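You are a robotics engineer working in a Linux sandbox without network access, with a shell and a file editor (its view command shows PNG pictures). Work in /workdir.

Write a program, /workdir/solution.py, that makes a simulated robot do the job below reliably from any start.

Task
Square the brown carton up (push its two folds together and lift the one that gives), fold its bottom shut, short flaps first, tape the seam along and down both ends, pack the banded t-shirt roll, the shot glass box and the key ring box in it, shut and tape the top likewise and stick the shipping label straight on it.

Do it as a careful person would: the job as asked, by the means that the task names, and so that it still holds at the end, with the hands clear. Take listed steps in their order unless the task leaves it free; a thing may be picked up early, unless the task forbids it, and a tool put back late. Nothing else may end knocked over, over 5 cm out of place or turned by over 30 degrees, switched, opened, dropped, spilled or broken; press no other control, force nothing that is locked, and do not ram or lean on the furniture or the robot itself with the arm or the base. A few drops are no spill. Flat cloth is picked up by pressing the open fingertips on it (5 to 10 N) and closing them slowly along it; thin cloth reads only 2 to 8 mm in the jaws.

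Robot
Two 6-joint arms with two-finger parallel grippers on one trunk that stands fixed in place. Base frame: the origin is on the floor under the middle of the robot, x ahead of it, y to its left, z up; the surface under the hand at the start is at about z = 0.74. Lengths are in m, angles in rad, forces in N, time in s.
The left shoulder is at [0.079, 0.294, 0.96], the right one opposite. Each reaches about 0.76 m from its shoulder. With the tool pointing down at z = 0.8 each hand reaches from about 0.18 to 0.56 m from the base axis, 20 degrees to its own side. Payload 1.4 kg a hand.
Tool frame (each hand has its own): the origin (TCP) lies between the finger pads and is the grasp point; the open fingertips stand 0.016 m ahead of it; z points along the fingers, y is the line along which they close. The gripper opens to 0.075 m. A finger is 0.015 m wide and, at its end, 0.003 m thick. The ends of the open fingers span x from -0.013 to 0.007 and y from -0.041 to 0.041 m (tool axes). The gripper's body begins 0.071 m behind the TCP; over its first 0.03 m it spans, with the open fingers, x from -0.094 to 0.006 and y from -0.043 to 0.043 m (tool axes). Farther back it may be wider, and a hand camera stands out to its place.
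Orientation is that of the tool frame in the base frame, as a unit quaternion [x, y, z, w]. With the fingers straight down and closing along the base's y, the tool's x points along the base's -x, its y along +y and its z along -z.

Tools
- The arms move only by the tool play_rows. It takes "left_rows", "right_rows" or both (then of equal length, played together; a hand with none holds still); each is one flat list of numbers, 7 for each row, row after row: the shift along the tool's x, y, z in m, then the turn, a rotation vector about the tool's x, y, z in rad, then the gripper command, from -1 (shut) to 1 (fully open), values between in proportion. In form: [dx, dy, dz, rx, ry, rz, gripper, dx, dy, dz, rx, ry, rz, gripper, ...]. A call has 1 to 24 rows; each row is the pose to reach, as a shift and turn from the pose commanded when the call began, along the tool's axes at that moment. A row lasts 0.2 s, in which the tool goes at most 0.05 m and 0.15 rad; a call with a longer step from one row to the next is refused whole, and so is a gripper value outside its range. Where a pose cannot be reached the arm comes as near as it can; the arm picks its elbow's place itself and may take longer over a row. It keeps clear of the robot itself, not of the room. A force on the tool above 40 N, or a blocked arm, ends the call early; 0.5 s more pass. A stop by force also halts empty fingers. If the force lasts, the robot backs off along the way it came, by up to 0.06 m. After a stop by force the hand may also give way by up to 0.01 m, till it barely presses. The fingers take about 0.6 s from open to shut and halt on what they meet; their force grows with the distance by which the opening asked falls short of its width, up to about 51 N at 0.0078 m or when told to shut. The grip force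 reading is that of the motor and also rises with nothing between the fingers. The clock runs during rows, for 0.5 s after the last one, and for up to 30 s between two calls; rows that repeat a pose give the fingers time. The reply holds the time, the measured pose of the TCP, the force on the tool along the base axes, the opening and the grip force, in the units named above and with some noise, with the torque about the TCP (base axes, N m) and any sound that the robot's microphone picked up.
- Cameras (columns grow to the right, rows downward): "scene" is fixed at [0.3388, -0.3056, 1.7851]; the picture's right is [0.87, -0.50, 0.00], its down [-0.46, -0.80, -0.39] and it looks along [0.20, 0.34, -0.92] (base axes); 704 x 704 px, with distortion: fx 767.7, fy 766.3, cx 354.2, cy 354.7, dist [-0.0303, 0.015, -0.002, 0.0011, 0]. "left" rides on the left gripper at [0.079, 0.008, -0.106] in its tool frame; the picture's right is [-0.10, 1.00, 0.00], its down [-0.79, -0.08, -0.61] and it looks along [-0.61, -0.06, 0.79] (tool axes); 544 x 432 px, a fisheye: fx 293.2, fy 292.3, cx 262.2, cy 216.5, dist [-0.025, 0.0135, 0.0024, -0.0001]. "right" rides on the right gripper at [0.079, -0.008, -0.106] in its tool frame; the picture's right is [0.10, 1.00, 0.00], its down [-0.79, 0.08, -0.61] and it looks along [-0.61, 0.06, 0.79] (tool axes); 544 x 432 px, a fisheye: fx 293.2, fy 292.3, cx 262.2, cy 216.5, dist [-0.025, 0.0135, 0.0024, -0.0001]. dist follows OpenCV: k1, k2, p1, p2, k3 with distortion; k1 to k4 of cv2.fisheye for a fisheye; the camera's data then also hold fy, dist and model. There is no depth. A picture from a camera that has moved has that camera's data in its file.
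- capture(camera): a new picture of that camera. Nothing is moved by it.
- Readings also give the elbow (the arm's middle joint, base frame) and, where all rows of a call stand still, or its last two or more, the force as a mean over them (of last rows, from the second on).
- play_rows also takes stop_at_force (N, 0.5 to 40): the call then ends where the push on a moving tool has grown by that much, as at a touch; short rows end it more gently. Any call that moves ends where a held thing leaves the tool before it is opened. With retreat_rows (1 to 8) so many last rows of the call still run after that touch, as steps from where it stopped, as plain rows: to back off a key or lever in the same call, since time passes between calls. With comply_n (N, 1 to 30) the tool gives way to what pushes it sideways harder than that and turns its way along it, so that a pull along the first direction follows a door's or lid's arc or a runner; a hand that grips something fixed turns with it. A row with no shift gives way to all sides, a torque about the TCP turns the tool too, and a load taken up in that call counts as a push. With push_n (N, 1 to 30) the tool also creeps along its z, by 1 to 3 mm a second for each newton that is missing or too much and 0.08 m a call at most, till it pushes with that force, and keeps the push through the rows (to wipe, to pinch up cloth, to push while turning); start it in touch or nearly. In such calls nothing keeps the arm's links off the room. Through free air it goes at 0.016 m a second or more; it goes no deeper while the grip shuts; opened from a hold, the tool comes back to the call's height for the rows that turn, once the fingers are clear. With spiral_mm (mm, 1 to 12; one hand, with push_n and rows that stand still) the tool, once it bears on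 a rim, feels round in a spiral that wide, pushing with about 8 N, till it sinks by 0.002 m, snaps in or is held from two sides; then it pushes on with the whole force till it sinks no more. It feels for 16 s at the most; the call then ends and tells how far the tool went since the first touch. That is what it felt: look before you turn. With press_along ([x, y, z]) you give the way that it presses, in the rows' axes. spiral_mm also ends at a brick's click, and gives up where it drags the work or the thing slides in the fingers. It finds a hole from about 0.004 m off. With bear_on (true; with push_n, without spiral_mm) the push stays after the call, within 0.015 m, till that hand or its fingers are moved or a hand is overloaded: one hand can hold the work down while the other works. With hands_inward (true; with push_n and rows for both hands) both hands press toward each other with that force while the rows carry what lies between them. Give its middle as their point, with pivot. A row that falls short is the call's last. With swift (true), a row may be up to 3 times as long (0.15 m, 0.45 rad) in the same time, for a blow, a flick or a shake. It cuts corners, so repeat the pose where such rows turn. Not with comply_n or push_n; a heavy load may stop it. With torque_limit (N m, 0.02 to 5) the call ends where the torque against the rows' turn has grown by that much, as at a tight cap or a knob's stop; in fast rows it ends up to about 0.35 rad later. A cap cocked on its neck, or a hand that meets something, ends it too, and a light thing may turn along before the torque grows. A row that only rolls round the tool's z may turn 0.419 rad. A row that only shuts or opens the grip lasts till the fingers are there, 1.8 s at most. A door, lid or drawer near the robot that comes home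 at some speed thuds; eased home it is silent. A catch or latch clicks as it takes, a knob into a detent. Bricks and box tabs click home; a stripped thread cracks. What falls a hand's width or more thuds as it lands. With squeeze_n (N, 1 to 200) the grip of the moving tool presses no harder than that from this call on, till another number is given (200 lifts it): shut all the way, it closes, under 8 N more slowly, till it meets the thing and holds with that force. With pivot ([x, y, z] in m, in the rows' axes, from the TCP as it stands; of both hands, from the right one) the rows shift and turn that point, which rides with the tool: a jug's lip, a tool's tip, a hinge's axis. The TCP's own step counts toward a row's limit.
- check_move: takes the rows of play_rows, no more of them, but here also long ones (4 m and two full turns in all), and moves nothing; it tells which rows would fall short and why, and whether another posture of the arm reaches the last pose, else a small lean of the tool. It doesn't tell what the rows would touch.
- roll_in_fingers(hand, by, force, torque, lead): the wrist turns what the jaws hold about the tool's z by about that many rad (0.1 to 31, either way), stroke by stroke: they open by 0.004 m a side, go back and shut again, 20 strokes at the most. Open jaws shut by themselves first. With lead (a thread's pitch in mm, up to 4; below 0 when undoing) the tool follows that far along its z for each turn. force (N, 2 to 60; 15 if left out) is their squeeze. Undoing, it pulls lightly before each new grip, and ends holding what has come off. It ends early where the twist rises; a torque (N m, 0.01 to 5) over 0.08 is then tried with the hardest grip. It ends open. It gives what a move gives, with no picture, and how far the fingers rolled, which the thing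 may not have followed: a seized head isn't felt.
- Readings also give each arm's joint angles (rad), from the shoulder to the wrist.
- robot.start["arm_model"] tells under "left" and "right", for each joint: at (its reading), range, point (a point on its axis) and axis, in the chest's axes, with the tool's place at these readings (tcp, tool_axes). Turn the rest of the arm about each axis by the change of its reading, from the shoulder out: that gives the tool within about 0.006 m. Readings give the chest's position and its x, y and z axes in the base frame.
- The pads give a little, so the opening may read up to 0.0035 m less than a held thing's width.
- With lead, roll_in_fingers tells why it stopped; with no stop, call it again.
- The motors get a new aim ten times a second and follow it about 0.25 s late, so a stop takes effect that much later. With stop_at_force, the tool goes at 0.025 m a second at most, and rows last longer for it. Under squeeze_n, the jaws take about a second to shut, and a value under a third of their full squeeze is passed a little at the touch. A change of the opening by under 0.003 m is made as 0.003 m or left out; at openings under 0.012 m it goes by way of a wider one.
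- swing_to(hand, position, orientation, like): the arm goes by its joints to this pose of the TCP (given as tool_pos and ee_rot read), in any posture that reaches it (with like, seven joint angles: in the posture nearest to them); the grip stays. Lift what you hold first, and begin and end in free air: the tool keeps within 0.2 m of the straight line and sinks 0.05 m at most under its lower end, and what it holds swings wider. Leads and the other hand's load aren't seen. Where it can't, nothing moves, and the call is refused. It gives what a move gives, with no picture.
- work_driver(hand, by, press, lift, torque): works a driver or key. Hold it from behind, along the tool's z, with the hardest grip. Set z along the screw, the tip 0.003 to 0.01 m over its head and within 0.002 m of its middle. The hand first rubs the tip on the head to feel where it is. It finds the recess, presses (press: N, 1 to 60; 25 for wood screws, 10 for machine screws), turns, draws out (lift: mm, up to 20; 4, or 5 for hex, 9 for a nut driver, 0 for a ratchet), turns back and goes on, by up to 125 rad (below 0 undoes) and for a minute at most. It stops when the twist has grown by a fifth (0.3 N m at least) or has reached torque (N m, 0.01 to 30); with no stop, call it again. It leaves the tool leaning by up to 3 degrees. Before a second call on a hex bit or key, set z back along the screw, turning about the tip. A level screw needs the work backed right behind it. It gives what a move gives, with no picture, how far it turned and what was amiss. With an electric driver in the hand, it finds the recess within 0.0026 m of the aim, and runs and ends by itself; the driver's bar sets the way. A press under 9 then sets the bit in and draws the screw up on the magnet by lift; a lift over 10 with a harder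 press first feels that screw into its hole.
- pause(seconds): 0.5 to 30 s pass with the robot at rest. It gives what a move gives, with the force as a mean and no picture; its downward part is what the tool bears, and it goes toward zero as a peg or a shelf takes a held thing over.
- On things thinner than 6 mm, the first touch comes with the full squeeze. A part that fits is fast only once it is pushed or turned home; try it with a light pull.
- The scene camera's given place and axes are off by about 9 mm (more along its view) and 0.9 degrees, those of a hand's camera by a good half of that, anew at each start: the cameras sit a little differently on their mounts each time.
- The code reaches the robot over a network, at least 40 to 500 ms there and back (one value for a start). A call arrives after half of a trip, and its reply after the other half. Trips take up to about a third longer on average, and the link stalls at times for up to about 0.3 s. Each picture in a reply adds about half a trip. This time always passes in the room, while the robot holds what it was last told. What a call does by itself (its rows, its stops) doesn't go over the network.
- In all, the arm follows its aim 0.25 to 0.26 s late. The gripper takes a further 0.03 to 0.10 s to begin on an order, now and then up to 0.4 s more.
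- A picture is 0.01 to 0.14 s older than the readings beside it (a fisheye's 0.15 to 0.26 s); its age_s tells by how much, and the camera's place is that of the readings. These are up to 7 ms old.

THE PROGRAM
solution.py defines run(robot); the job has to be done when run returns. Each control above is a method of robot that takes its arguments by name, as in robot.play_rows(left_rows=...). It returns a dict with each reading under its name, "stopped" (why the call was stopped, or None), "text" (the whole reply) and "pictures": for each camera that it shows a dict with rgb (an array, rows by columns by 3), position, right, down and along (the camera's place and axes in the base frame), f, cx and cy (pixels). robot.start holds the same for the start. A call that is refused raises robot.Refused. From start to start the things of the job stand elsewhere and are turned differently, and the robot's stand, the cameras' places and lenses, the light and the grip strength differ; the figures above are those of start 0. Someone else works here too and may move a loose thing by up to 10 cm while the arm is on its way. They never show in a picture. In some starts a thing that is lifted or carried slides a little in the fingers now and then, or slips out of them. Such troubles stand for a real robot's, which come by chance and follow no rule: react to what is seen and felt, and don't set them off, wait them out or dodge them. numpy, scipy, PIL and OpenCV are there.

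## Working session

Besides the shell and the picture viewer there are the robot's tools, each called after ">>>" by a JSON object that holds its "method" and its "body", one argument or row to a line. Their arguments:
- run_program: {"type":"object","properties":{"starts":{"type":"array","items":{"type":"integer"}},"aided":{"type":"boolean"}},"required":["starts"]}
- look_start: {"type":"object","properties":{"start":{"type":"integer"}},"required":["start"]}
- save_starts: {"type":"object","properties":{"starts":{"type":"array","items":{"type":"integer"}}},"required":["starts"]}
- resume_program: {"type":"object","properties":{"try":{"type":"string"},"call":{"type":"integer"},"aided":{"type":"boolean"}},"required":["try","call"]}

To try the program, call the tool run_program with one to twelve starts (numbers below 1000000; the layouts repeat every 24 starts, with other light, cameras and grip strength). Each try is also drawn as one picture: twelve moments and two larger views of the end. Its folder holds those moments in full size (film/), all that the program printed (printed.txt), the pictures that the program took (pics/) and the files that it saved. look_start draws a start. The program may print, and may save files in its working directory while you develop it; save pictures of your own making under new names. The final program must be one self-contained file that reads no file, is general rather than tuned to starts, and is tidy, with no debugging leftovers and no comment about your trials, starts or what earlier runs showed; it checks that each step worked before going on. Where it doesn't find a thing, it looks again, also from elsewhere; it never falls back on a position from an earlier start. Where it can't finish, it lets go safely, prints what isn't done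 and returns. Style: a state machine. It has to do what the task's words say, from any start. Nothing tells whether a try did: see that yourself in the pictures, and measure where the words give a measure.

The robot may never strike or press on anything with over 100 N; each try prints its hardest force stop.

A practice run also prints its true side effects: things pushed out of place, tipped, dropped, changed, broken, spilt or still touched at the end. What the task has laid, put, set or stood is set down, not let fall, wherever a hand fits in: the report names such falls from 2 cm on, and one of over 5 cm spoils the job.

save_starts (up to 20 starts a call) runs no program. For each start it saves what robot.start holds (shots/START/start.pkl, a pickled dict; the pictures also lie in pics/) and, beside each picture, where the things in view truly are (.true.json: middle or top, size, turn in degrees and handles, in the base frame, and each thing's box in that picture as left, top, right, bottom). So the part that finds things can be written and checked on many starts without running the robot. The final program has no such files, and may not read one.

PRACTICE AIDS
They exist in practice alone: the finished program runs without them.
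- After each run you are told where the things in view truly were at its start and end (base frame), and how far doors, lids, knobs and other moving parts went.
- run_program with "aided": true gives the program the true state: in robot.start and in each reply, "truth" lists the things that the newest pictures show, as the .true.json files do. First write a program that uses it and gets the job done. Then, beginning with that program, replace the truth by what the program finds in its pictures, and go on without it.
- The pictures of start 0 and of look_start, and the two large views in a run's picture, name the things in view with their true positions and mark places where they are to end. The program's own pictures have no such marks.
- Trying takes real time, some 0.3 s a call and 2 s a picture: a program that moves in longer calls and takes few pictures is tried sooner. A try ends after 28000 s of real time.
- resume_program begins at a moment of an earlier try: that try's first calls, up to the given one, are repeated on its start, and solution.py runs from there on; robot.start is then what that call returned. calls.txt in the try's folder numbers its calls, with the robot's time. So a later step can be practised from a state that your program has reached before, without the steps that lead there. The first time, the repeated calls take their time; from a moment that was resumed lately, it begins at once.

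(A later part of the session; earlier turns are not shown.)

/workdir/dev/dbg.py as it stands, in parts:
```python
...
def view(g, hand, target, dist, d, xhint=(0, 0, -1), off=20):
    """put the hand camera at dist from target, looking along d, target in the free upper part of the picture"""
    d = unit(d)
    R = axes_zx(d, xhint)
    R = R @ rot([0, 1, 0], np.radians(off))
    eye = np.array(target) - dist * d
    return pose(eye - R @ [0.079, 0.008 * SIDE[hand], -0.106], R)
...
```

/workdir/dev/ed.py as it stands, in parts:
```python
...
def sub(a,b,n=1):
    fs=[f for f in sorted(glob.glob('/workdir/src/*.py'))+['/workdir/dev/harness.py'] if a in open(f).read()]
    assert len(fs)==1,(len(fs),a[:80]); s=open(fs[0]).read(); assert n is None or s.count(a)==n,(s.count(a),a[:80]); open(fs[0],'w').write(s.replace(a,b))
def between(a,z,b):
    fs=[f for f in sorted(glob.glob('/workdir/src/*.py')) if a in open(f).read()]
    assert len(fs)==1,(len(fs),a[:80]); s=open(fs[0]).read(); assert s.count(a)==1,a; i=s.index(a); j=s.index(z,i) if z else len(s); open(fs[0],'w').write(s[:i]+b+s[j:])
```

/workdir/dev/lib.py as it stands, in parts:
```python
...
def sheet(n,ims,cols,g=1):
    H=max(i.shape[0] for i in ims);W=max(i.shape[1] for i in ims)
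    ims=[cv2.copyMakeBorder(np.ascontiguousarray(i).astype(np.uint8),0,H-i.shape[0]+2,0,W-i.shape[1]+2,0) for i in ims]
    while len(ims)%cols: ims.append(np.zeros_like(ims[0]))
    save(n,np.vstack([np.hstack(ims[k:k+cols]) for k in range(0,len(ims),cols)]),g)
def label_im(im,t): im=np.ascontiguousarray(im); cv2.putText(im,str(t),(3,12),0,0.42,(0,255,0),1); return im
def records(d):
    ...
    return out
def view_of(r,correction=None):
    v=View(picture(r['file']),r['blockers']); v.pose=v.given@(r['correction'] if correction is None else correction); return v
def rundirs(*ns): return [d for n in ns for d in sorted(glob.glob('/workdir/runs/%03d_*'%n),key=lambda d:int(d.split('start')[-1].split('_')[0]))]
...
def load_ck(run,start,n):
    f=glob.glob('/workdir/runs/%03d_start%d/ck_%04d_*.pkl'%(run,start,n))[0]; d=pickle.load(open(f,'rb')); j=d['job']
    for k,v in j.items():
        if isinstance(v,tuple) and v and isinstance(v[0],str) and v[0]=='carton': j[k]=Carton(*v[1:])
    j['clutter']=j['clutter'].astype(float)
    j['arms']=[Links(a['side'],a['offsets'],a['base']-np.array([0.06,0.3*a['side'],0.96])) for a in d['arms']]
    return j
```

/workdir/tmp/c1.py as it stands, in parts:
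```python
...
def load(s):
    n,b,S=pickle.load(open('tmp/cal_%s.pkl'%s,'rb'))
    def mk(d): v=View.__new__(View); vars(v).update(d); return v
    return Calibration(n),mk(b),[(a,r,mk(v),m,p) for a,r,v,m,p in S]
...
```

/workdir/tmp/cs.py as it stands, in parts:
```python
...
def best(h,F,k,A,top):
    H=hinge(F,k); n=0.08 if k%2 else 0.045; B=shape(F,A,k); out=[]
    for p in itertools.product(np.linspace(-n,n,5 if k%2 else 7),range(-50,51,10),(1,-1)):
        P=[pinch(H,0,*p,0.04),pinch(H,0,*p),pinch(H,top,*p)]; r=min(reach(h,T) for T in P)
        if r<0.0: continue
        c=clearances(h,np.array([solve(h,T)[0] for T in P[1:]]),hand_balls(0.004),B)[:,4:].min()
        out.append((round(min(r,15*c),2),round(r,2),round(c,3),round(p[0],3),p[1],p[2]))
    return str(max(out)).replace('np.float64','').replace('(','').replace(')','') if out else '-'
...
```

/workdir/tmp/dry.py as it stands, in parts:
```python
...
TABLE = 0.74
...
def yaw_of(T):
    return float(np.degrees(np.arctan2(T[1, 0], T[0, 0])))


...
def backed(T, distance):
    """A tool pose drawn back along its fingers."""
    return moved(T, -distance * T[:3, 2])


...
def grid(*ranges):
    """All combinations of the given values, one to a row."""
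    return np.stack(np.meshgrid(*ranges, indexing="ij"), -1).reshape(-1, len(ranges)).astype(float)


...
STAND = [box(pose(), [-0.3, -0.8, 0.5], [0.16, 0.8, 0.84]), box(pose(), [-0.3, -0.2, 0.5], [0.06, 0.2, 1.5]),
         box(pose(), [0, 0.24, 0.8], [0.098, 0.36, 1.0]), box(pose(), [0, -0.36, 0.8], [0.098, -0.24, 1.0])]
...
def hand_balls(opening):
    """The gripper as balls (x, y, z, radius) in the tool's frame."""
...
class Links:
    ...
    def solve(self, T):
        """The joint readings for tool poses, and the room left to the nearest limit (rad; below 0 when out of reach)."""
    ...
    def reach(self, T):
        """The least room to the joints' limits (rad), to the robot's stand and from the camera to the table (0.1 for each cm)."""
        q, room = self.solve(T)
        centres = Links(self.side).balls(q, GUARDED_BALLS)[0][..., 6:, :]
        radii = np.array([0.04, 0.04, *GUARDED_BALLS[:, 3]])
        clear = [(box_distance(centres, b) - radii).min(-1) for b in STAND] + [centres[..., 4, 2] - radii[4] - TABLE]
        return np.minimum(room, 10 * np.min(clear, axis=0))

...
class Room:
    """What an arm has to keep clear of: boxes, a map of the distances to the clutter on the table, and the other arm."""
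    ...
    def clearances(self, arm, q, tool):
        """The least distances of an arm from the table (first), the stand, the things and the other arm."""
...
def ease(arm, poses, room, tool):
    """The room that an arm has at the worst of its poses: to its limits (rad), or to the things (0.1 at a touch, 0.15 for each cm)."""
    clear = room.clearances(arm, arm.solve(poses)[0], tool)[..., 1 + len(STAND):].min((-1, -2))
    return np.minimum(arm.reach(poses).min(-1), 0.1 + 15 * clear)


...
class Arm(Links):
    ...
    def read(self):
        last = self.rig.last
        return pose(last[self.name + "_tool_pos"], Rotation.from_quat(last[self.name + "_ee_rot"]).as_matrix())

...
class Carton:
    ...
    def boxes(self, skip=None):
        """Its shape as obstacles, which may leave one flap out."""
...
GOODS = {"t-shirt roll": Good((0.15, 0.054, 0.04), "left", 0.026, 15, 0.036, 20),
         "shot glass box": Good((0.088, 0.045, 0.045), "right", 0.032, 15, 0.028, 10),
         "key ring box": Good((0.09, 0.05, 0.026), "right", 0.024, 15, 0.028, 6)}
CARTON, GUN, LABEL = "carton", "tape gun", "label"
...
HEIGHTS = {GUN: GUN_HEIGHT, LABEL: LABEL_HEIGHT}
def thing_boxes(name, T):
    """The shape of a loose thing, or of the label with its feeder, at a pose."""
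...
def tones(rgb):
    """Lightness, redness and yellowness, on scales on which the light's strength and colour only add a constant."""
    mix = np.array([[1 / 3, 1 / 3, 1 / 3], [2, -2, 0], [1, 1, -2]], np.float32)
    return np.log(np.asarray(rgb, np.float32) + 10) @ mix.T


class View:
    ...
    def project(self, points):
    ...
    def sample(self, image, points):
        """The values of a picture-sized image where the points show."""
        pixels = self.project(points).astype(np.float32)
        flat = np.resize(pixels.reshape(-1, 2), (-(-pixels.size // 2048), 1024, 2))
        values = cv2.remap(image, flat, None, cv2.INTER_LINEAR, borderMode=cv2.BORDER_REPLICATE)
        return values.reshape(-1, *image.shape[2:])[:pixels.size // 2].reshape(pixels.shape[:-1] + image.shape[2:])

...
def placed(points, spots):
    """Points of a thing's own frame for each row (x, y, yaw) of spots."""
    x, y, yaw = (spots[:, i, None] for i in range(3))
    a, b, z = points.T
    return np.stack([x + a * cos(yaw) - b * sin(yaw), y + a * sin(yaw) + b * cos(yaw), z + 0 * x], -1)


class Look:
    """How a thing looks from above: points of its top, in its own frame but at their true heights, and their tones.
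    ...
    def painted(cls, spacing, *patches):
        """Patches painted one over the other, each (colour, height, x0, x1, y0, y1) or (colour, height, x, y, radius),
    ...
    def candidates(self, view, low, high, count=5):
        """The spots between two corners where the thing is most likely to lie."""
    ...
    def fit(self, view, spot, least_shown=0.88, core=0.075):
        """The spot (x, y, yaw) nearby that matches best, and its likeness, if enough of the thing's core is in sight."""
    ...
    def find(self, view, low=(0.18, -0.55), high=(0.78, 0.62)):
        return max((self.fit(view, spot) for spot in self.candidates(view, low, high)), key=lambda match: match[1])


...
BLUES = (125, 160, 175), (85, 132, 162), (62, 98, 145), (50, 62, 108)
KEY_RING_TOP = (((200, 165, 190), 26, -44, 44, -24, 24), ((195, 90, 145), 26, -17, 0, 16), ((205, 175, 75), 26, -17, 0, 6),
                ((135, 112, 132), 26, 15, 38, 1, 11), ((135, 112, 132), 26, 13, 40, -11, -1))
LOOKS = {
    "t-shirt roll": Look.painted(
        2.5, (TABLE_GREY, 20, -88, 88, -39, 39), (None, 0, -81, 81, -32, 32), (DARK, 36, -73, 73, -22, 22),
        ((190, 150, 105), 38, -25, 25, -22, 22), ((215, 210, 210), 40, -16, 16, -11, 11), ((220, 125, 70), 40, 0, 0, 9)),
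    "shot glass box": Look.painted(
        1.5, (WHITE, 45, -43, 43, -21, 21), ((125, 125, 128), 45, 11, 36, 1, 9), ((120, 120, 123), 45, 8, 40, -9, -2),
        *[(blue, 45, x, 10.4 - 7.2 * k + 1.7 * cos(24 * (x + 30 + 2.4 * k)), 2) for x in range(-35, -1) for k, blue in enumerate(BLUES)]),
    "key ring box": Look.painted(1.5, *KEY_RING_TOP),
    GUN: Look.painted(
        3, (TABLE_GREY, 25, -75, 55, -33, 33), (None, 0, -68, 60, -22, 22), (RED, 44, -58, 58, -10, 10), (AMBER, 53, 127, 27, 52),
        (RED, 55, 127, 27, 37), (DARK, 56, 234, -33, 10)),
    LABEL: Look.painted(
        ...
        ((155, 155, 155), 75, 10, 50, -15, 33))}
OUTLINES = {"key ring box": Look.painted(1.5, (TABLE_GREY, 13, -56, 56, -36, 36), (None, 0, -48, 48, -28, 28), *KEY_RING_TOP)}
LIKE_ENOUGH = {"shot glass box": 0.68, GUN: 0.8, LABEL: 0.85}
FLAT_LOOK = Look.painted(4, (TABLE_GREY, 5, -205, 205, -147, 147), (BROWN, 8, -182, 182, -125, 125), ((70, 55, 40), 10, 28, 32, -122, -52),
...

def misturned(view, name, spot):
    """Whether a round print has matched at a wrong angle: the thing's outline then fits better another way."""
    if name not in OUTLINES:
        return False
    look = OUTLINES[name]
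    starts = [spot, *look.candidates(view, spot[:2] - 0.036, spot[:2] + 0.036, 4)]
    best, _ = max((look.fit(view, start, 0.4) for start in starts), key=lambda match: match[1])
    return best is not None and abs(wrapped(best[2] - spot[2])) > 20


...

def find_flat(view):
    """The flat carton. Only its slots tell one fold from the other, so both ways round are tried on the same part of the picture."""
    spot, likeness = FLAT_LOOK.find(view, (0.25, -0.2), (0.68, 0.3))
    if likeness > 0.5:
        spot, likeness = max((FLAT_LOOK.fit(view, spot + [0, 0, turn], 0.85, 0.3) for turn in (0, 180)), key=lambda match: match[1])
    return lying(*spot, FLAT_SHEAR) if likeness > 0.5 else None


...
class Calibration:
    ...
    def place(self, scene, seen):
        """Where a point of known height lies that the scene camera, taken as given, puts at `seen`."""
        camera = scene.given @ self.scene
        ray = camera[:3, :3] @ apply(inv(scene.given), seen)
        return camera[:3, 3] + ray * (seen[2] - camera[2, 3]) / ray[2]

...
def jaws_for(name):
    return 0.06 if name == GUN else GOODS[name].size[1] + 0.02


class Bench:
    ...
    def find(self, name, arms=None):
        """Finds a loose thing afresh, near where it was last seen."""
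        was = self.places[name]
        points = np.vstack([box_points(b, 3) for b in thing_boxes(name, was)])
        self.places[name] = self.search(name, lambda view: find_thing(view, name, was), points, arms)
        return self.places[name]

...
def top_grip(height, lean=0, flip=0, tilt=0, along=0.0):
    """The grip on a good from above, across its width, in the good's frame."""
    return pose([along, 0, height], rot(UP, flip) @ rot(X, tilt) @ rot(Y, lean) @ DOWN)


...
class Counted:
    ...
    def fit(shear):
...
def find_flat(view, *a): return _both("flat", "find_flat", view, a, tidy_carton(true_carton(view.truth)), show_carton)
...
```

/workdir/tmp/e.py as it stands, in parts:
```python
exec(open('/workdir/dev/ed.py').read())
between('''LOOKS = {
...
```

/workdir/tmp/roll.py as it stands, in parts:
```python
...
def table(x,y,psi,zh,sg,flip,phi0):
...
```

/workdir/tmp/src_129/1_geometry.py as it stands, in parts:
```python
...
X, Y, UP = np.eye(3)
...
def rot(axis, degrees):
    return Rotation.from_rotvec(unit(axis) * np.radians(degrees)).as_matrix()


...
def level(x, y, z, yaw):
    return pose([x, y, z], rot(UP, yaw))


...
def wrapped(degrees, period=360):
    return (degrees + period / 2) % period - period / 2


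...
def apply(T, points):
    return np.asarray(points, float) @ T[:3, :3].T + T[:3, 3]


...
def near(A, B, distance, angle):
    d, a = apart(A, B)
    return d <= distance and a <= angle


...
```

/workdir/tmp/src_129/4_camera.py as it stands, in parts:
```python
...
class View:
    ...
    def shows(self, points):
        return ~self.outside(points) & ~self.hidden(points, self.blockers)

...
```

View /workdir/tmp/a.png

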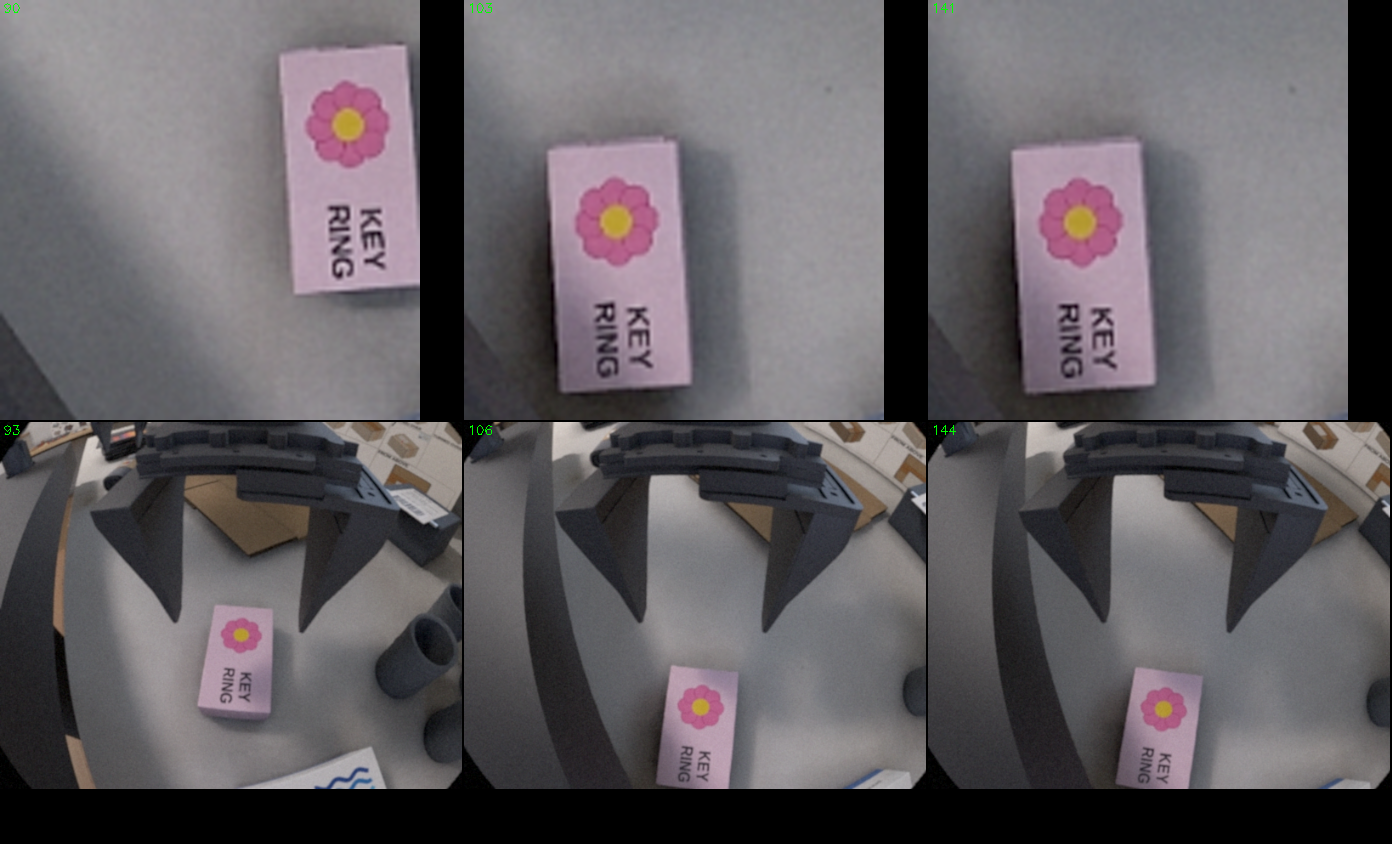

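```bash
cd /workdir; cat > tmp/v341b.py <<'E'
exec(open('/workdir/dev/lib.py').read())
d=rundirs(130)[5]; RR=records(d)
name='key ring box'
for r in RR:
    if r['n'] in (103,106) and r['kind'] in('find_thing','still_there'):
        v=view_of(r); was=r['args'][1]; print(r['n'],r['kind'],was[:2,3],yaw_of(was))
        look=LOOKS[name]
        for s in look.candidates(v,was[:2,3]-0.15,was[:2,3]+0.15):
            print('  cand',s,look.fit(v,s),look.fit(v,s,0.4), v.shows(placed(look.points,np.array([s]))[0]).mean())
        spot=np.array([0.229,-0.134,57.2]); o=OUTLINES[name]
        for s in [spot,*o.candidates(v,spot[:2]-0.036,spot[:2]+0.036,4), np.array([0.2105,-0.1625,-123])]: print('  outline',s,o.fit(v,s,0.4), look.fit(v,s,0.4))
E
python3 tmp/v341b.py; cat src/4_camera.py
```

```text
103 find_thing [ 0.293 -0.18 ] -123.47290806591796
  cand [ 0.227 -0.134 60.   ] (array([ 0.229, -0.134, 57.863]), 0.9143016338348389) (array([ 0.229, -0.134, 57.863]), 0.9143016338348389) 1.0
  cand [ 0.235 -0.15   0.   ] (array([  0.236,  -0.153, -17.097]), 0.8344834446907043) (array([  0.236,  -0.153, -17.097]), 0.8344834446907043) 1.0
  cand [  0.211  -0.162 240.   ] (array([  0.211,  -0.162, 236.794]), 0.8960594534873962) (array([  0.211,  -0.162, 236.794]), 0.8960594534873962) 1.0
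  cand [  0.227  -0.166 300.   ] (array([  0.228,  -0.164, 296.527]), 0.7868378758430481) (array([  0.228,  -0.164, 296.527]), 0.7868378758430481) 1.0
  cand [  0.211  -0.134 120.   ] (array([ 0.229, -0.134, 57.221]), 0.9143980145454407) (array([ 0.229, -0.134, 57.221]), 0.9143980145454407) 1.0
  outline [ 0.229 -0.134 57.2  ] (array([ 0.231, -0.135, 50.461]), 0.7634378671646118) (array([ 0.229, -0.134, 56.399]), 0.9144517183303833)
  outline [ 0.225 -0.134 70.   ] (array([ 0.225, -0.132, 74.493]), 0.7679049968719482) (array([ 0.229, -0.134, 56.376]), 0.9144172668457031)
  outline [ 0.237 -0.146 10.   ] (array([ 0.237, -0.144, 15.31 ]), 0.7159082889556885) (array([ 0.236, -0.143, 19.083]), 0.816273033618927)
  outline [  0.221  -0.166 280.   ] (array([  0.223,  -0.165, 278.775]), 0.7160457372665405) (array([  0.223,  -0.165, 280.   ]), 0.7934059500694275)
  outline [  0.209  -0.138 130.   ] (array([ 0.224, -0.132, 78.537]), 0.7629454731941223) (array([ 0.229, -0.134, 58.939]), 0.9141192436218262)
  outline [   0.21    -0.163 -123.   ] (array([   0.21 ,   -0.162, -124.43 ]), 0.683907151222229) (array([   0.211,   -0.162, -123.267]), 0.8960036039352417)
106 still_there [ 0.229 -0.134] 57.22050803917554
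  cand [  0.211  -0.164 240.   ] (array([  0.211,  -0.162, 236.527]), 0.8922942876815796) (array([  0.211,  -0.162, 236.527]), 0.8922942876815796) 0.9777542372881356
  cand [ 0.231 -0.136 50.   ] (array([ 0.228, -0.133, 59.617]), 0.9015645384788513) (array([ 0.228, -0.133, 59.617]), 0.9015645384788513) 1.0
  cand [  0.235  -0.152 350.   ] (array([  0.235,  -0.156, 331.033]), 0.8485735654830933) (array([  0.235,  -0.156, 331.033]), 0.8485735654830933) 1.0
  cand [  0.211  -0.136 120.   ] (array([ 0.228, -0.133, 61.228]), 0.901776909828186) (array([ 0.228, -0.133, 61.228]), 0.901776909828186) 1.0
  cand [  0.203  -0.148 180.   ] (array([ 0.221, -0.131, 85.964]), 0.851482093334198) (array([ 0.221, -0.131, 85.964]), 0.851482093334198) 1.0
  outline [ 0.229 -0.134 57.2  ] (array([ 0.225, -0.132, 72.312]), 0.8037049174308777) (array([ 0.228, -0.133, 61.207]), 0.9017857313156128)
  outline [ 0.225 -0.134 70.   ] (array([ 0.225, -0.132, 72.246]), 0.8044334650039673) (array([ 0.228, -0.133, 60.65 ]), 0.9017553925514221)
  outline [  0.221  -0.166 280.   ] (array([  0.221,  -0.165, 273.057]), 0.7646595239639282) (array([  0.223,  -0.165, 277.863]), 0.8292428255081177)
  outline [ 0.237 -0.146 10.   ] (array([ 0.237, -0.149, -2.866]), 0.7480829358100891) (array([  0.236,  -0.154, -20.188]), 0.8443249464035034)
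  outline [  0.205  -0.138 140.   ] (array([ 0.223, -0.132, 79.551]), 0.7952402234077454) (array([ 0.228, -0.133, 61.192]), 0.9017881751060486)
  outline [   0.21    -0.163 -123.   ] (array([   0.212,   -0.163, -118.711]), 0.7532462477684021) (array([   0.211,   -0.162, -123.534]), 0.8905097842216492)
# ----------------------------------------------------------------------------------------------------------- cameras

def tones(rgb):
    """Lightness, redness and yellowness, on scales on which the light's strength and colour only add a constant."""
    mix = np.array([[1 / 3, 1 / 3, 1 / 3], [2, -2, 0], [1, 1, -2]], np.float32)
    return np.log(np.asarray(rgb, np.float32) + 10) @ mix.T


class View:
    """A picture with its camera's lens, its pose as given and as corrected, and the balls (centres, radii) in its way."""

    def __init__(self, picture, blockers=None):
        self.rgb = np.ascontiguousarray(picture["rgb"]).astype(np.uint8)
        U, _, Vt = np.linalg.svd(np.column_stack([picture["right"], picture["down"], picture["along"]]).astype(float))
        self.given = self.pose = pose(picture["position"], U @ Vt)
        self.focal = np.array([picture["f"], picture.get("fy", picture["f"])], float)
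        self.centre = np.array([picture["cx"], picture["cy"]], float)
        self.lens = np.array([*picture.get("dist", []), 0, 0, 0, 0, 0], float)[:5]
        self.fisheye = picture.get("model") == "fisheye"
        self.blockers = blockers
        self.tones = cv2.GaussianBlur(tones(self.rgb), (0, 0), 1.0 if self.fisheye else 0.7)
        self.brown = self.tones @ np.float32([0, 0.5, 1])

    @property
    def eye(self):
        return self.pose[:3, 3]

    def project(self, points):
        p, k = (np.asarray(points, float) - self.eye) @ self.pose[:3, :3], self.lens
        if self.fisheye:
            r = np.maximum(np.hypot(p[..., 0], p[..., 1]), 1e-9)
            angle = np.minimum(np.arctan2(r, p[..., 2]), 1.6)
            a2 = angle * angle
            bent = p[..., :2] * (angle * (1 + a2 * (k[0] + a2 * (k[1] + a2 * (k[2] + a2 * k[3])))) / r)[..., None]
        else:
            x, y = (np.clip(p[..., i] / np.maximum(p[..., 2], 1e-3), -1.5, 1.5) for i in (0, 1))
            r2 = x * x + y * y
            radial = 1 + r2 * (k[0] + r2 * (k[1] + r2 * k[4]))
            bent = np.stack([x * radial + 2 * k[2] * x * y + k[3] * (r2 + 2 * x * x),
                             y * radial + k[2] * (r2 + 2 * y * y) + 2 * k[3] * x * y], -1)
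        return bent * self.focal + self.centre

    def sample(self, image, points):
        """The values of a picture-sized image where the points show."""
        pixels = self.project(points).astype(np.float32)
        flat = np.resize(pixels.reshape(-1, 2), (-(-pixels.size // 2048), 1024, 2))
        values = cv2.remap(image, flat, None, cv2.INTER_LINEAR, borderMode=cv2.BORDER_REPLICATE)
        return values.reshape(-1, *image.shape[2:])[:pixels.size // 2].reshape(pixels.shape[:-1] + image.shape[2:])

    def outside(self, points, border=3):
        pixels = self.project(points)
        return ((pixels < border) | (pixels > np.array(self.rgb.shape[1::-1]) - 1 - border)).any(-1)

    def hidden(self, points, balls):
        """Which points lie behind one of the balls."""
        rays = np.asarray(points) - self.eye
        lengths = np.linalg.norm(rays, axis=-1, keepdims=True)
        centres = balls[0] - self.eye
        along = np.clip(rays @ centres.T / lengths, 0, lengths)
        return ((centres ** 2).sum(-1) - 2 * along * (rays @ centres.T) / lengths + along ** 2 < balls[1] ** 2).any(-1)

    def shows(self, points):
        return ~self.outside(points) & ~self.hidden(points, self.blockers)

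    def behind(self, points, shape, margin=0.0):
        """Which points lie in or behind a box."""
        T, half = shape
        start = apply(inv(T), self.eye)
        step = apply(inv(T), points) - start + 1e-12
        a, b = (-half - margin - start) / step, (half + margin - start) / step
        enter, leave = np.minimum(a, b).max(-1), np.maximum(a, b).min(-1)
        return (enter < leave) & (enter < 1) & (leave > 0)
```

```bash
cd /workdir; cat > tmp/collect.py <<'E'
exec(open('/workdir/dev/lib.py').read())
out=[]
for d in rundirs(116,118,127,129,130):
    try: RR=records(d)
    except Exception as e: print(d,e); continue
    for r in RR:
        if r['kind'] in('find_thing','still_there') and r['args'][0] in GOODS and r['file']:
            name=r['args'][0]; v=view_of(r); was=r['args'][1]
            if r['kind']=='still_there': spot,l=LOOKS[name].fit(v,(*was[:2,3],yaw_of(was)),0.4)
            else:
                spot,l=LOOKS[name].find(v,*((was[:2,3]-0.15,was[:2,3]+0.15) if was is not None else ()))
            if spot is None or l<0.6: continue
            out.append(dict(r={k:r[k] for k in('file','blockers','correction','n','dir','camera','kind','state')},name=name,spot=spot,l=l))
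pickle.dump(out,open('/workdir/tmp/goods.pkl','wb')); print(len(out),Counter((o['name'],o['r']['camera']) for o in out))
E
time python3 tmp/collect.py
cat > tmp/mean.py <<'E'
exec(open('/workdir/dev/lib.py').read())
D=pickle.load(open('/workdir/tmp/goods.pkl','rb')); ims=[]
for name,h in (('key ring box',0.026),('shot glass box',0.045)):
  for cam in ('scene','right'):
    P=grid(np.arange(-0.07,0.0701,0.0005),np.arange(-0.05,0.0501,0.0005),[TABLE+h]); A=[]
    for o in D:
        if o['name']==name and o['r']['camera']==cam and o['l']>0.8:
            v=view_of(o['r']); pts=placed(P,np.array([o['spot']]))[0]
            L=np.log(v.sample(v.rgb.astype(np.float32),pts)+10).reshape(281,201,3)
            ref=np.median(L[60:70,70:130].reshape(-1,3),0) if name[0]=='k' else np.median(L[150:220,130:140].reshape(-1,3),0)
            A.append(L-ref)
    A=np.array(A); M=np.median(A,0); base=np.log(np.array((200,165,190) if name[0]=='k' else (190,190,190))+10.)
    im=np.exp(M+base)-10; print(name,cam,len(A)); 
    if name[0]=='k':
        for t,sl in (('table',np.s_[0:20,:]),('table2',np.s_[:,0:20]),('flower',np.s_[82:92,95:105]),('centre',np.s_[101:111,95:105]),('key',np.s_[170:216,102:122]),('ring',np.s_[166:220,78:98])):
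            T=tones(np.exp(A[(slice(None),)+sl].mean((1,2))+base)-10)-tones(np.exp(base)-10); print('  ',t,im[sl].mean((0,1)).round(),T.mean(0),T.std(0))
    ims.append(cv2.resize(np.clip(im,0,255).transpose(1,0,2)[::-1],None,fx=2,fy=2))
sheet('a',ims,2)
E
python3 tmp/mean.py
```

```text
/workdir/runs/118_start300 [Errno 2] No such file or directory: '/workdir/runs/118_start300/views.pkl'
/workdir/runs/118_start301 [Errno 2] No such file or directory: '/workdir/runs/118_start301/views.pkl'
/workdir/runs/118_start302 [Errno 2] No such file or directory: '/workdir/runs/118_start302/views.pkl'
/workdir/runs/118_start303 [Errno 2] No such file or directory: '/workdir/runs/118_start303/views.pkl'
/workdir/runs/118_start304 [Errno 2] No such file or directory: '/workdir/runs/118_start304/views.pkl'
/workdir/runs/118_start305 [Errno 2] No such file or directory: '/workdir/runs/118_start305/views.pkl'
/workdir/runs/118_start306 [Errno 2] No such file or directory: '/workdir/runs/118_start306/views.pkl'
/workdir/runs/118_start307 [Errno 2] No such file or directory: '/workdir/runs/118_start307/views.pkl'
/workdir/runs/118_start308 [Errno 2] No such file or directory: '/workdir/runs/118_start308/views.pkl'
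/workdir/runs/118_start309 [Errno 2] No such file or directory: '/workdir/runs/118_start309/views.pkl'
/workdir/runs/118_start310 [Errno 2] No such file or directory: '/workdir/runs/118_start310/views.pkl'
/workdir/runs/118_start311 [Errno 2] No such file or directory: '/workdir/runs/118_start311/views.pkl'
1003 Counter({('shot glass box', 'scene'): 243, ('key ring box', 'scene'): 233, ('t-shirt roll', 'scene'): 216, ('key ring box', 'right'): 117, ('shot glass box', 'right'): 106, ('t-shirt roll', 'left'): 88})
key ring box scene 233
   table [134. 128. 133.] [-0.543 -0.222  0.171] [0.463 0.132 0.24 ]
   table2 [133. 127. 132.] [-0.519 -0.237  0.127] [0.455 0.081 0.137]
   flower [194.  93. 135.] [-0.293  0.994  0.091] [0.034 0.083 0.056]
   centre [208. 166.  48.] [-0.382  0.067  2.428] [0.064 0.03  0.321]
   key [154. 128. 147.] [-0.277 -0.    -0.004] [0.091 0.063 0.055]
   ring [144. 119. 137.] [-0.338 -0.001 -0.006] [0.094 0.063 0.059]
key ring box right 117
   table [143. 137. 142.] [-0.317 -0.275  0.058] [0.152 0.055 0.065]
   table2 [143. 135. 139.] [-0.317 -0.26   0.074] [0.149 0.049 0.054]
   flower [195.  88. 138.] [-0.297  1.099  0.007] [0.052 0.073 0.039]
   centre [206. 166.  36.] [-0.457  0.056  2.911] [0.097 0.02  0.268]
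   key [155. 128. 148.] [-0.287 -0.015 -0.014] [0.146 0.087 0.061]
   ring [145. 120. 138.] [-0.346 -0.015 -0.014] [0.142 0.085 0.056]
shot glass box scene 217
shot glass box right 103
real	6m15.886s
user	6m54.994s
sys	0m3.534s
```

View /workdir/tmp/a.png

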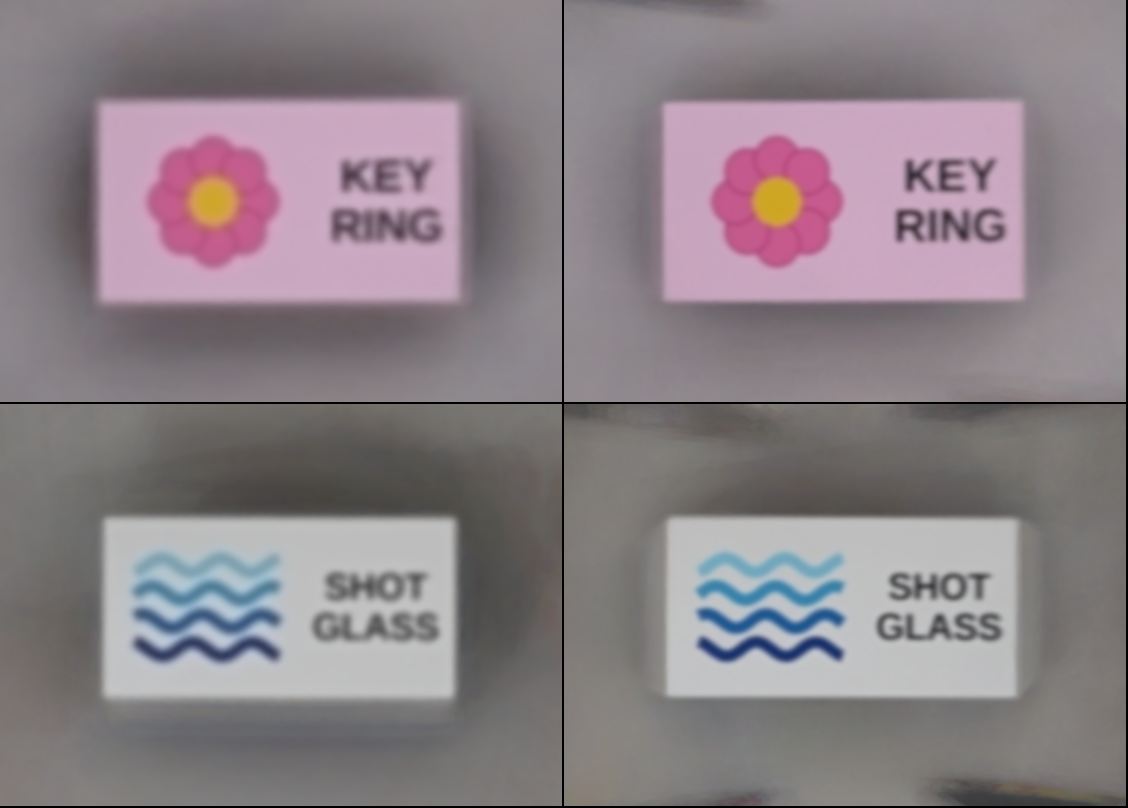

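```bash
cd /workdir; cat > tmp/plans.py <<'E'
exec(open('/workdir/dev/lib.py').read())
D=[o for o in pickle.load(open('/workdir/tmp/goods.pkl','rb')) if o['name']=='key ring box']
t=np.arange(-0.08,0.0801,0.001); P=grid(t-0.017,t,[TABLE+0.026]); out=[]
for o in D:
    v=view_of(o['r']); pts=placed(P,np.array([o['spot']]))[0]
    out.append(dict(T=v.sample(v.tones,pts).reshape(161,161,3),shown=v.shows(pts).reshape(161,161),rgb=v.sample(v.rgb,pts).reshape(161,161,3),id=(os.path.basename(o['r']['dir']),o['r']['n'],o['r']['camera'])))
pickle.dump(out,open('/workdir/tmp/plans.pkl','wb'))
E
python3 tmp/plans.py; cat > tmp/scan.py <<'E'
exec(open('/workdir/dev/lib.py').read())
D=pickle.load(open('/workdir/tmp/plans.pkl','rb'))
yaws=np.arange(-180,180,4)
def region(*b):
    p=grid(np.arange(b[0],b[1]+.1,1.5)+17,np.arange(b[2],b[3]+.1,1.5),[0]); return p[np.hypot(p[:,0],p[:,1])>19]
def means(img,p):
    q=placed(p,np.column_stack([0*yaws+80,0*yaws+80,yaws]).astype(float))[...,[1,0]].astype(np.float32)
    return cv2.remap(img.astype(np.float32),q,None,cv2.INTER_LINEAR).mean(1)
top,text=region(-44,44,-24,24),region(13,40,-11,11)
def ink(T,k=7): L=np.ascontiguousarray(T[...,0]); return cv2.morphologyEx(L,cv2.MORPH_BLACKHAT,np.ones((k,k),np.uint8))
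def pink(T): 
    r=T[...,1]-0.3*T[...,2]; base=np.median(r[np.abs(np.hypot(*np.mgrid[-80:81,-80:81])-21.5)<2]); return -np.minimum(np.abs(r-base),0.25)
F={'ink':lambda T:means(ink(T),text),'pink':lambda T:means(pink(T),top),'both':lambda T:means(ink(T),text)+2*means(pink(T),top),
   'both3':lambda T:means(np.minimum(ink(T),0.4),text)+1.5*means(pink(T),top)}
for n,f in F.items():
    S=np.array([f(o['T']) for o in D]); m=S[:,np.abs(yaws)<=8].max(1)-S[:,np.abs(yaws)>=28].max(1); best=yaws[S.argmax(1)]
    ok=np.abs(best)<20
    print(n,'peak %.2f'%np.median(S.max(1)),'margin pct',np.percentile(m,[2,3,5,10,50]),'yaw sd %.1f max %d'%(best[ok].std(),np.abs(best[ok]).max()))
    for k in np.argsort(m)[:13]: print('    ',D[k]['id'],'%.3f'%m[k],best[k],'text shown %.2f'%means(D[k]['shown'],text)[45])
E
python3 tmp/scan.py
```

```text
ink peak 0.15 margin pct [-0.171 -0.157 -0.057  0.031  0.101] yaw sd 0.0 max 0
     ('127_start312', 341, 'right') -0.242 -92 text shown 1.00
     ('127_start312', 353, 'right') -0.231 -80 text shown 1.00
     ('127_start312', 358, 'right') -0.199 -92 text shown 1.00
     ('127_start312', 328, 'right') -0.197 96 text shown 1.00
     ('127_start312', 370, 'right') -0.196 -88 text shown 1.00
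     ('130_start341', 129, 'scene') -0.176 -180 text shown 1.00
     ('130_start341', 141, 'scene') -0.171 -180 text shown 1.00
     ('130_start341', 116, 'scene') -0.171 -180 text shown 1.00
     ('130_start341', 103, 'scene') -0.166 -180 text shown 1.00
     ('127_start312', 356, 'scene') -0.165 -88 text shown 0.21
     ('127_start312', 350, 'scene') -0.161 -96 text shown 0.31
     ('130_start341', 106, 'right') -0.152 176 text shown 1.00
     ('130_start341', 144, 'right') -0.150 176 text shown 1.00
pink peak -0.03 margin pct [-0.11  -0.102 -0.036  0.021  0.049] yaw sd 2.2 max 8
     ('127_start312', 370, 'right') -0.127 -92 text shown 1.00
     ('127_start312', 341, 'right') -0.126 -96 text shown 1.00
     ('127_start312', 358, 'right') -0.125 -92 text shown 1.00
     ('127_start312', 353, 'right') -0.123 -84 text shown 1.00
     ('127_start312', 338, 'scene') -0.115 -96 text shown 0.44
     ('127_start312', 350, 'scene') -0.111 -96 text shown 0.31
     ('130_start341', 106, 'right') -0.111 176 text shown 1.00
     ('130_start341', 119, 'right') -0.110 176 text shown 1.00
     ('130_start341', 132, 'right') -0.110 -180 text shown 1.00
     ('130_start341', 144, 'right') -0.110 176 text shown 1.00
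     ('127_start312', 356, 'scene') -0.106 -88 text shown 0.21
     ('130_start341', 103, 'scene') -0.097 -180 text shown 1.00
     ('130_start341', 129, 'scene') -0.097 -180 text shown 1.00
both peak 0.10 margin pct [-0.375 -0.369 -0.115  0.116  0.204] yaw sd 0.3 max 4
     ('127_start312', 341, 'right') -0.492 -92 text shown 1.00
     ('127_start312', 353, 'right') -0.472 -80 text shown 1.00
     ('127_start312', 358, 'right') -0.450 -92 text shown 1.00
     ('127_start312', 370, 'right') -0.444 -88 text shown 1.00
     ('127_start312', 328, 'right') -0.387 96 text shown 1.00
     ('127_start312', 350, 'scene') -0.386 -96 text shown 0.31
     ('127_start312', 356, 'scene') -0.379 -88 text shown 0.21
     ('130_start341', 106, 'right') -0.374 176 text shown 1.00
     ('130_start341', 144, 'right') -0.371 176 text shown 1.00
     ('130_start341', 129, 'scene') -0.371 -180 text shown 1.00
     ('127_start312', 338, 'scene') -0.370 -96 text shown 0.44
     ('130_start341', 119, 'right') -0.368 176 text shown 1.00
     ('130_start341', 116, 'scene') -0.363 -180 text shown 1.00
both3 peak 0.10 margin pct [-0.306 -0.302 -0.096  0.102  0.176] yaw sd 0.3 max 4
     ('127_start312', 341, 'right') -0.380 -92 text shown 1.00
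     ('127_start312', 353, 'right') -0.368 -80 text shown 1.00
     ('127_start312', 370, 'right') -0.359 -88 text shown 1.00
     ('127_start312', 358, 'right') -0.356 -92 text shown 1.00
     ('127_start312', 350, 'scene') -0.320 -96 text shown 0.31
     ('127_start312', 356, 'scene') -0.313 -88 text shown 0.21
     ('130_start341', 106, 'right') -0.308 176 text shown 1.00
     ('127_start312', 338, 'scene') -0.306 -96 text shown 0.44
     ('127_start312', 328, 'right') -0.306 96 text shown 1.00
     ('130_start341', 144, 'right') -0.305 176 text shown 1.00
     ('130_start341', 129, 'scene') -0.303 -180 text shown 1.00
     ('130_start341', 119, 'right') -0.301 176 text shown 1.00
     ('130_start341', 132, 'right') -0.296 -180 text shown 1.00
```

```bash
cd /workdir; sed -i "s/for k in np.argsort(m)\[:13\]: print/for k in [k for k in np.argsort(m) if not (D[k]['id'][0]=='130_start341' and D[k]['id'][1]>100 or D[k]['id'][0]=='127_start312' and D[k]['id'][1]>320)][:7]: print/" tmp/scan.py; python3 tmp/scan.py
```

```text
ink peak 0.15 margin pct [-0.171 -0.157 -0.057  0.031  0.101] yaw sd 0.0 max 0
     ('130_start346', 356, 'scene') 0.008 0 text shown 1.00
     ('116_start118', 57, 'scene') 0.013 0 text shown 1.00
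     ('127_start317', 380, 'scene') 0.015 0 text shown 1.00
     ('130_start340', 365, 'scene') 0.016 0 text shown 1.00
     ('130_start344', 355, 'scene') 0.018 0 text shown 1.00
     ('129_start331', 93, 'right') 0.021 0 text shown 1.00
     ('129_start335', 378, 'scene') 0.021 0 text shown 1.00
pink peak -0.03 margin pct [-0.11  -0.102 -0.036  0.021  0.049] yaw sd 2.2 max 8
     ('129_start331', 93, 'right') 0.002 0 text shown 1.00
     ('116_start115', 93, 'right') 0.007 0 text shown 1.00
     ('129_start331', 363, 'scene') 0.008 -8 text shown 1.00
     ('127_start321', 363, 'scene') 0.012 4 text shown 1.00
     ('127_start322', 362, 'scene') 0.014 -8 text shown 1.00
     ('116_start247', 467, 'scene') 0.014 -8 text shown 1.00
     ('127_start313', 143, 'right') 0.016 0 text shown 1.00
both peak 0.10 margin pct [-0.375 -0.369 -0.115  0.116  0.204] yaw sd 0.3 max 4
     ('129_start331', 93, 'right') 0.043 0 text shown 1.00
     ('116_start247', 467, 'scene') 0.063 -4 text shown 1.00
     ('116_start115', 93, 'right') 0.065 0 text shown 1.00
     ('129_start331', 363, 'scene') 0.069 0 text shown 1.00
     ('129_start331', 90, 'scene') 0.095 0 text shown 1.00
     ('130_start346', 356, 'scene') 0.099 0 text shown 1.00
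     ('130_start344', 355, 'scene') 0.100 0 text shown 1.00
both3 peak 0.10 margin pct [-0.306 -0.302 -0.096  0.102  0.176] yaw sd 0.3 max 4
     ('129_start331', 93, 'right') 0.042 0 text shown 1.00
     ('116_start247', 467, 'scene') 0.057 -4 text shown 1.00
     ('116_start115', 93, 'right') 0.061 0 text shown 1.00
     ('129_start331', 363, 'scene') 0.066 0 text shown 1.00
     ('130_start346', 356, 'scene') 0.086 0 text shown 1.00
     ('129_start331', 90, 'scene') 0.086 0 text shown 1.00
     ('130_start344', 355, 'scene') 0.087 0 text shown 1.00
```

```bash
cd /workdir; grep -n "def heading" -A4 src/1_geometry.py; python3 - <<'E'
exec(open('/workdir/dev/ed.py').read())
between('KEY_RING_TOP = (','LOOKS = {','')
sub('''    "key ring box": Look.painted(1.5, *KEY_RING_TOP),
''','''    "key ring box": Look.painted(
        1.5, ((200, 165, 190), 26, -44, 44, -24, 24), ((195, 90, 145), 26, -17, 0, 16), ((205, 175, 75), 26, -17, 0, 6),
        ((150, 124, 144), 26, 15, 38, 1, 11), ((145, 120, 138), 26, 13, 40, -11, -1)),
''')
between('OUTLINES = {','LIKE_ENOUGH','')
between('def misturned(','def find_flat(','''def key_ring_spot(view, spot):
    """The key ring box's round print matches at any angle. This turns a spot about it to where the pink ground and the lettering lie."""
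    points, flower = LOOKS["key ring box"].points, -0.017 * X
    radii, (x, y, _) = np.linalg.norm((points - flower)[:, :2], axis=1), points.T
    middle = apply(level(spot[0], spot[1], 0, spot[2]), flower)
    spots = np.array([(*(middle - rot(UP, yaw) @ flower)[:2], yaw) for yaw in spot[2] + np.arange(0, 360, 2)])
    ink = cv2.morphologyEx(view.tones[..., 0], cv2.MORPH_BLACKHAT, np.ones((7, 7), np.uint8))
    pink = view.sample(view.tones, placed(points, spots)) @ [0, 1, -0.3]
    off_colour = np.minimum(np.abs(pink[:, radii > 0.019] - np.median(pink[:, np.abs(radii - 0.0215) < 0.002])), 0.25)
    lettering = view.sample(ink, placed(points[(np.abs(x - 0.0265) < 0.014) & (np.abs(y) < 0.011)], spots))
    return spots[np.argmax(lettering.mean(1) - 2 * off_colour.mean(1))]


def matched_pose(view, name, spot):
    x, y, yaw = key_ring_spot(view, spot) if name == "key ring box" else spot
    return level(x, y, HEIGHTS.get(name, TABLE), yaw)


def find_thing(view, name, was=None):
    """The pose of a loose thing: near where it was, if that is given, or else anywhere on the table."""
    for area in [(was[:2, 3] - 0.15, was[:2, 3] + 0.15), ()] if was is not None else [()]:
        spot, likeness = LOOKS[name].find(view, *area)
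        if likeness > LIKE_ENOUGH.get(name, 0.74):
            return matched_pose(view, name, spot)
    return None


def still_there(view, name, place):
    """Whether the part of a thing that is in sight shows at the given place."""
    spot, likeness = LOOKS[name].fit(view, (*place[:2, 3], yaw_of(place)), 0.4)
    return likeness > 0.62 and near(matched_pose(view, name, spot), place, 0.008, 6)


''')
E
cat > tmp/scan2.py <<'E'
exec(open('/workdir/dev/lib.py').read())
D=[o for o in pickle.load(open('/workdir/tmp/goods.pkl','rb')) if o['name']=='key ring box']; E=[];Ls=[]
for o in D:
    v=view_of(o['r']); s0,l=LOOKS['key ring box'].fit(v,o['spot'],0.4); s=key_ring_spot(v,s0); e=wrapped(s[2]-s0[2]); Ls.append((l,o['l']))
    if abs(e)>5: print(os.path.basename(o['r']['dir']),o['r']['n'],o['r']['camera'],e,s,l)
    else: E.append(e)
print(len(E),np.std(E),np.percentile(Ls,[0,5,50],axis=0))
E
time python3 tmp/scan2.py
```

```text
43:def heading(degrees):
44-    return np.array([cos(degrees), sin(degrees), 0.0])
45-
46-
47-def rot(axis, degrees):
116_start118 351 scene 46.0 [ 0.34   0.078 55.466] 0.9401538372039795
116_start122 386 scene 44.0 [  0.361   0.08  397.473] 0.9024794101715088
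127_start312 325 scene 98.0 [  0.281  -0.423 226.13 ] 0.8628159165382385
127_start312 328 right 96.0 [  0.281  -0.422 224.664] 0.8578050136566162
127_start312 338 scene -96.0 [  0.281  -0.422 224.925] 0.9337399005889893
127_start312 341 right -94.0 [  0.282  -0.422 223.986] 0.8810135722160339
127_start312 350 scene -92.0 [  0.281  -0.424 226.022] 0.9381939768791199
127_start312 353 right -82.0 [  0.283  -0.424 224.802] 0.8868258595466614
127_start312 356 scene -90.0 [  0.281  -0.424 226.188] 0.9416683316230774
127_start312 358 right -92.0 [  0.283  -0.424 224.455] 0.8894674181938171
127_start312 367 scene -90.0 [  0.287  -0.432 227.639] 0.9565187692642212
127_start312 370 right -90.0 [  0.288  -0.431 224.701] 0.8967255353927612
127_start322 362 scene 44.0 [ 0.342  0.084 51.863] 0.9122786521911621
129_start325 353 scene 44.0 [ 0.325  0.07  54.267] 0.9267624020576477
130_start338 386 scene 44.0 [ 0.34   0.082 46.671] 0.8885357975959778
130_start339 357 scene -54.0 [  0.348   0.073 492.26 ] 0.8366005420684814
130_start341 103 scene -180.0 [  0.211  -0.162 237.221] 0.9154082536697388
130_start341 106 right 176.0 [  0.21   -0.162 237.228] 0.904316246509552
130_start341 116 scene 178.0 [  0.21   -0.163 236.664] 0.9097316265106201
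130_start341 119 right 176.0 [  0.21   -0.163 237.336] 0.8995949625968933
130_start341 129 scene -180.0 [  0.21   -0.163 236.679] 0.9086347818374634
130_start341 132 right -180.0 [  0.21   -0.163 237.747] 0.8974255919456482
130_start341 141 scene 176.0 [  0.21   -0.162 235.625] 0.9081852436065674
130_start341 144 right 176.0 [  0.21   -0.163 236.961] 0.8974608182907104
130_start347 363 scene -46.0 [  0.353   0.081 502.397] 0.9282482266426086
325 0.29034156583594956 [[0.837 0.837]
 [0.897 0.894]
 [0.938 0.939]]
real	0m24.688s
user	0m22.582s
sys	0m2.790s
```

```bash
cd /workdir; cat > tmp/v337.py <<'E'
exec(open('/workdir/dev/lib.py').read())
d=rundirs(130)[1]; R={r['n']:r for r in records(d) if r['kind']=='view'}
ims=[]
v=view_of(R[79]); u=v.project([0.62,-0.16,0.78]).astype(int)
ims.append(label_im(cv2.resize(v.rgb[u[1]-90:u[1]+90,u[0]-90:u[0]+90],None,fx=2.4,fy=2.4,interpolation=cv2.INTER_CUBIC),79))
for n in (82,129): ims.append(label_im(view_of(R[n]).rgb[::-1,::-1],n))
sheet('a',ims,3,0.8)
j=load_ck(130,337,78); arm=j['arms'][1]; name='shot glass box'; good=GOODS[name]; place=j['places'][name]
room=Room([b for n,T in j['places'].items() if n!=name for b in thing_boxes(n,T)]+j['carton'].boxes(),j['clutter'])
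O=list(itertools.product(range(-50, 51, 10), (0, 180), (0, -10, 10, -18, 18, -26, 26), (0, -0.022, 0.022)))
P=np.array([[backed(place@top_grip(good.grip_height,*o),b) for b in (0,0.065)] for o in O]); tool=hand_balls(jaws_for(name))
cl=room.clearances(arm,arm.solve(P)[0],tool)[...,1+len(STAND):]; re=arm.reach(P).min(-1); e=ease(arm,P,room,tool)
sc=np.minimum(e,0.35)+5*np.minimum(re-0.05,0)-[0.004*abs(l)+0.012*abs(t)+4*abs(a) for l,f,t,a in O]
for k in np.argsort(-sc)[:14]: print(O[k],'score %.2f reach %.2f clear %.3f'%(sc[k],re[k],cl[k].min()),cl[k].min(0).argmin(),P[k][1][:3,3])
print(j['places'][LABEL][:3,3])
E
python3 tmp/v337.py
```

```text
(10, 0, 0, 0) score -0.14 reach 0.18 clear -0.013 7 [ 0.587 -0.18   0.836]
(0, 0, 0, 0) score -0.14 reach 0.09 clear -0.016 7 [ 0.589 -0.168  0.837]
(0, 0, 18, 0) score -0.14 reach 0.10 clear -0.002 7 [ 0.569 -0.165  0.834]
(0, 0, 10, 0) score -0.16 reach 0.11 clear -0.009 7 [ 0.578 -0.167  0.836]
(0, 0, 0, 0.022) score -0.16 reach 0.17 clear -0.012 0 [ 0.585 -0.19   0.837]
(-20, 180, 0, 0.022) score -0.16 reach 0.24 clear -0.006 7 [ 0.582 -0.212  0.833]
(0, 180, -10, 0) score -0.17 reach 0.22 clear -0.010 7 [ 0.578 -0.167  0.836]
(0, 180, -18, 0) score -0.18 reach 0.57 clear -0.004 7 [ 0.569 -0.165  0.834]
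(-10, 180, -10, 0) score -0.19 reach 0.47 clear -0.008 7 [ 0.576 -0.178  0.835]
(-10, 0, 10, 0.022) score -0.20 reach 0.06 clear -0.003 7 [ 0.576 -0.177  0.835]
(-20, 180, 0, 0) score -0.20 reach 0.17 clear -0.015 7 [ 0.585 -0.19   0.833]
(-10, 180, -18, 0) score -0.21 reach 0.83 clear -0.004 7 [ 0.568 -0.176  0.833]
(0, 0, 10, 0.022) score -0.21 reach 0.15 clear -0.007 0 [ 0.574 -0.188  0.836]
(10, 0, 10, 0) score -0.21 reach 0.17 clear -0.010 7 [ 0.576 -0.178  0.835]
[ 0.678 -0.152  0.815]
```

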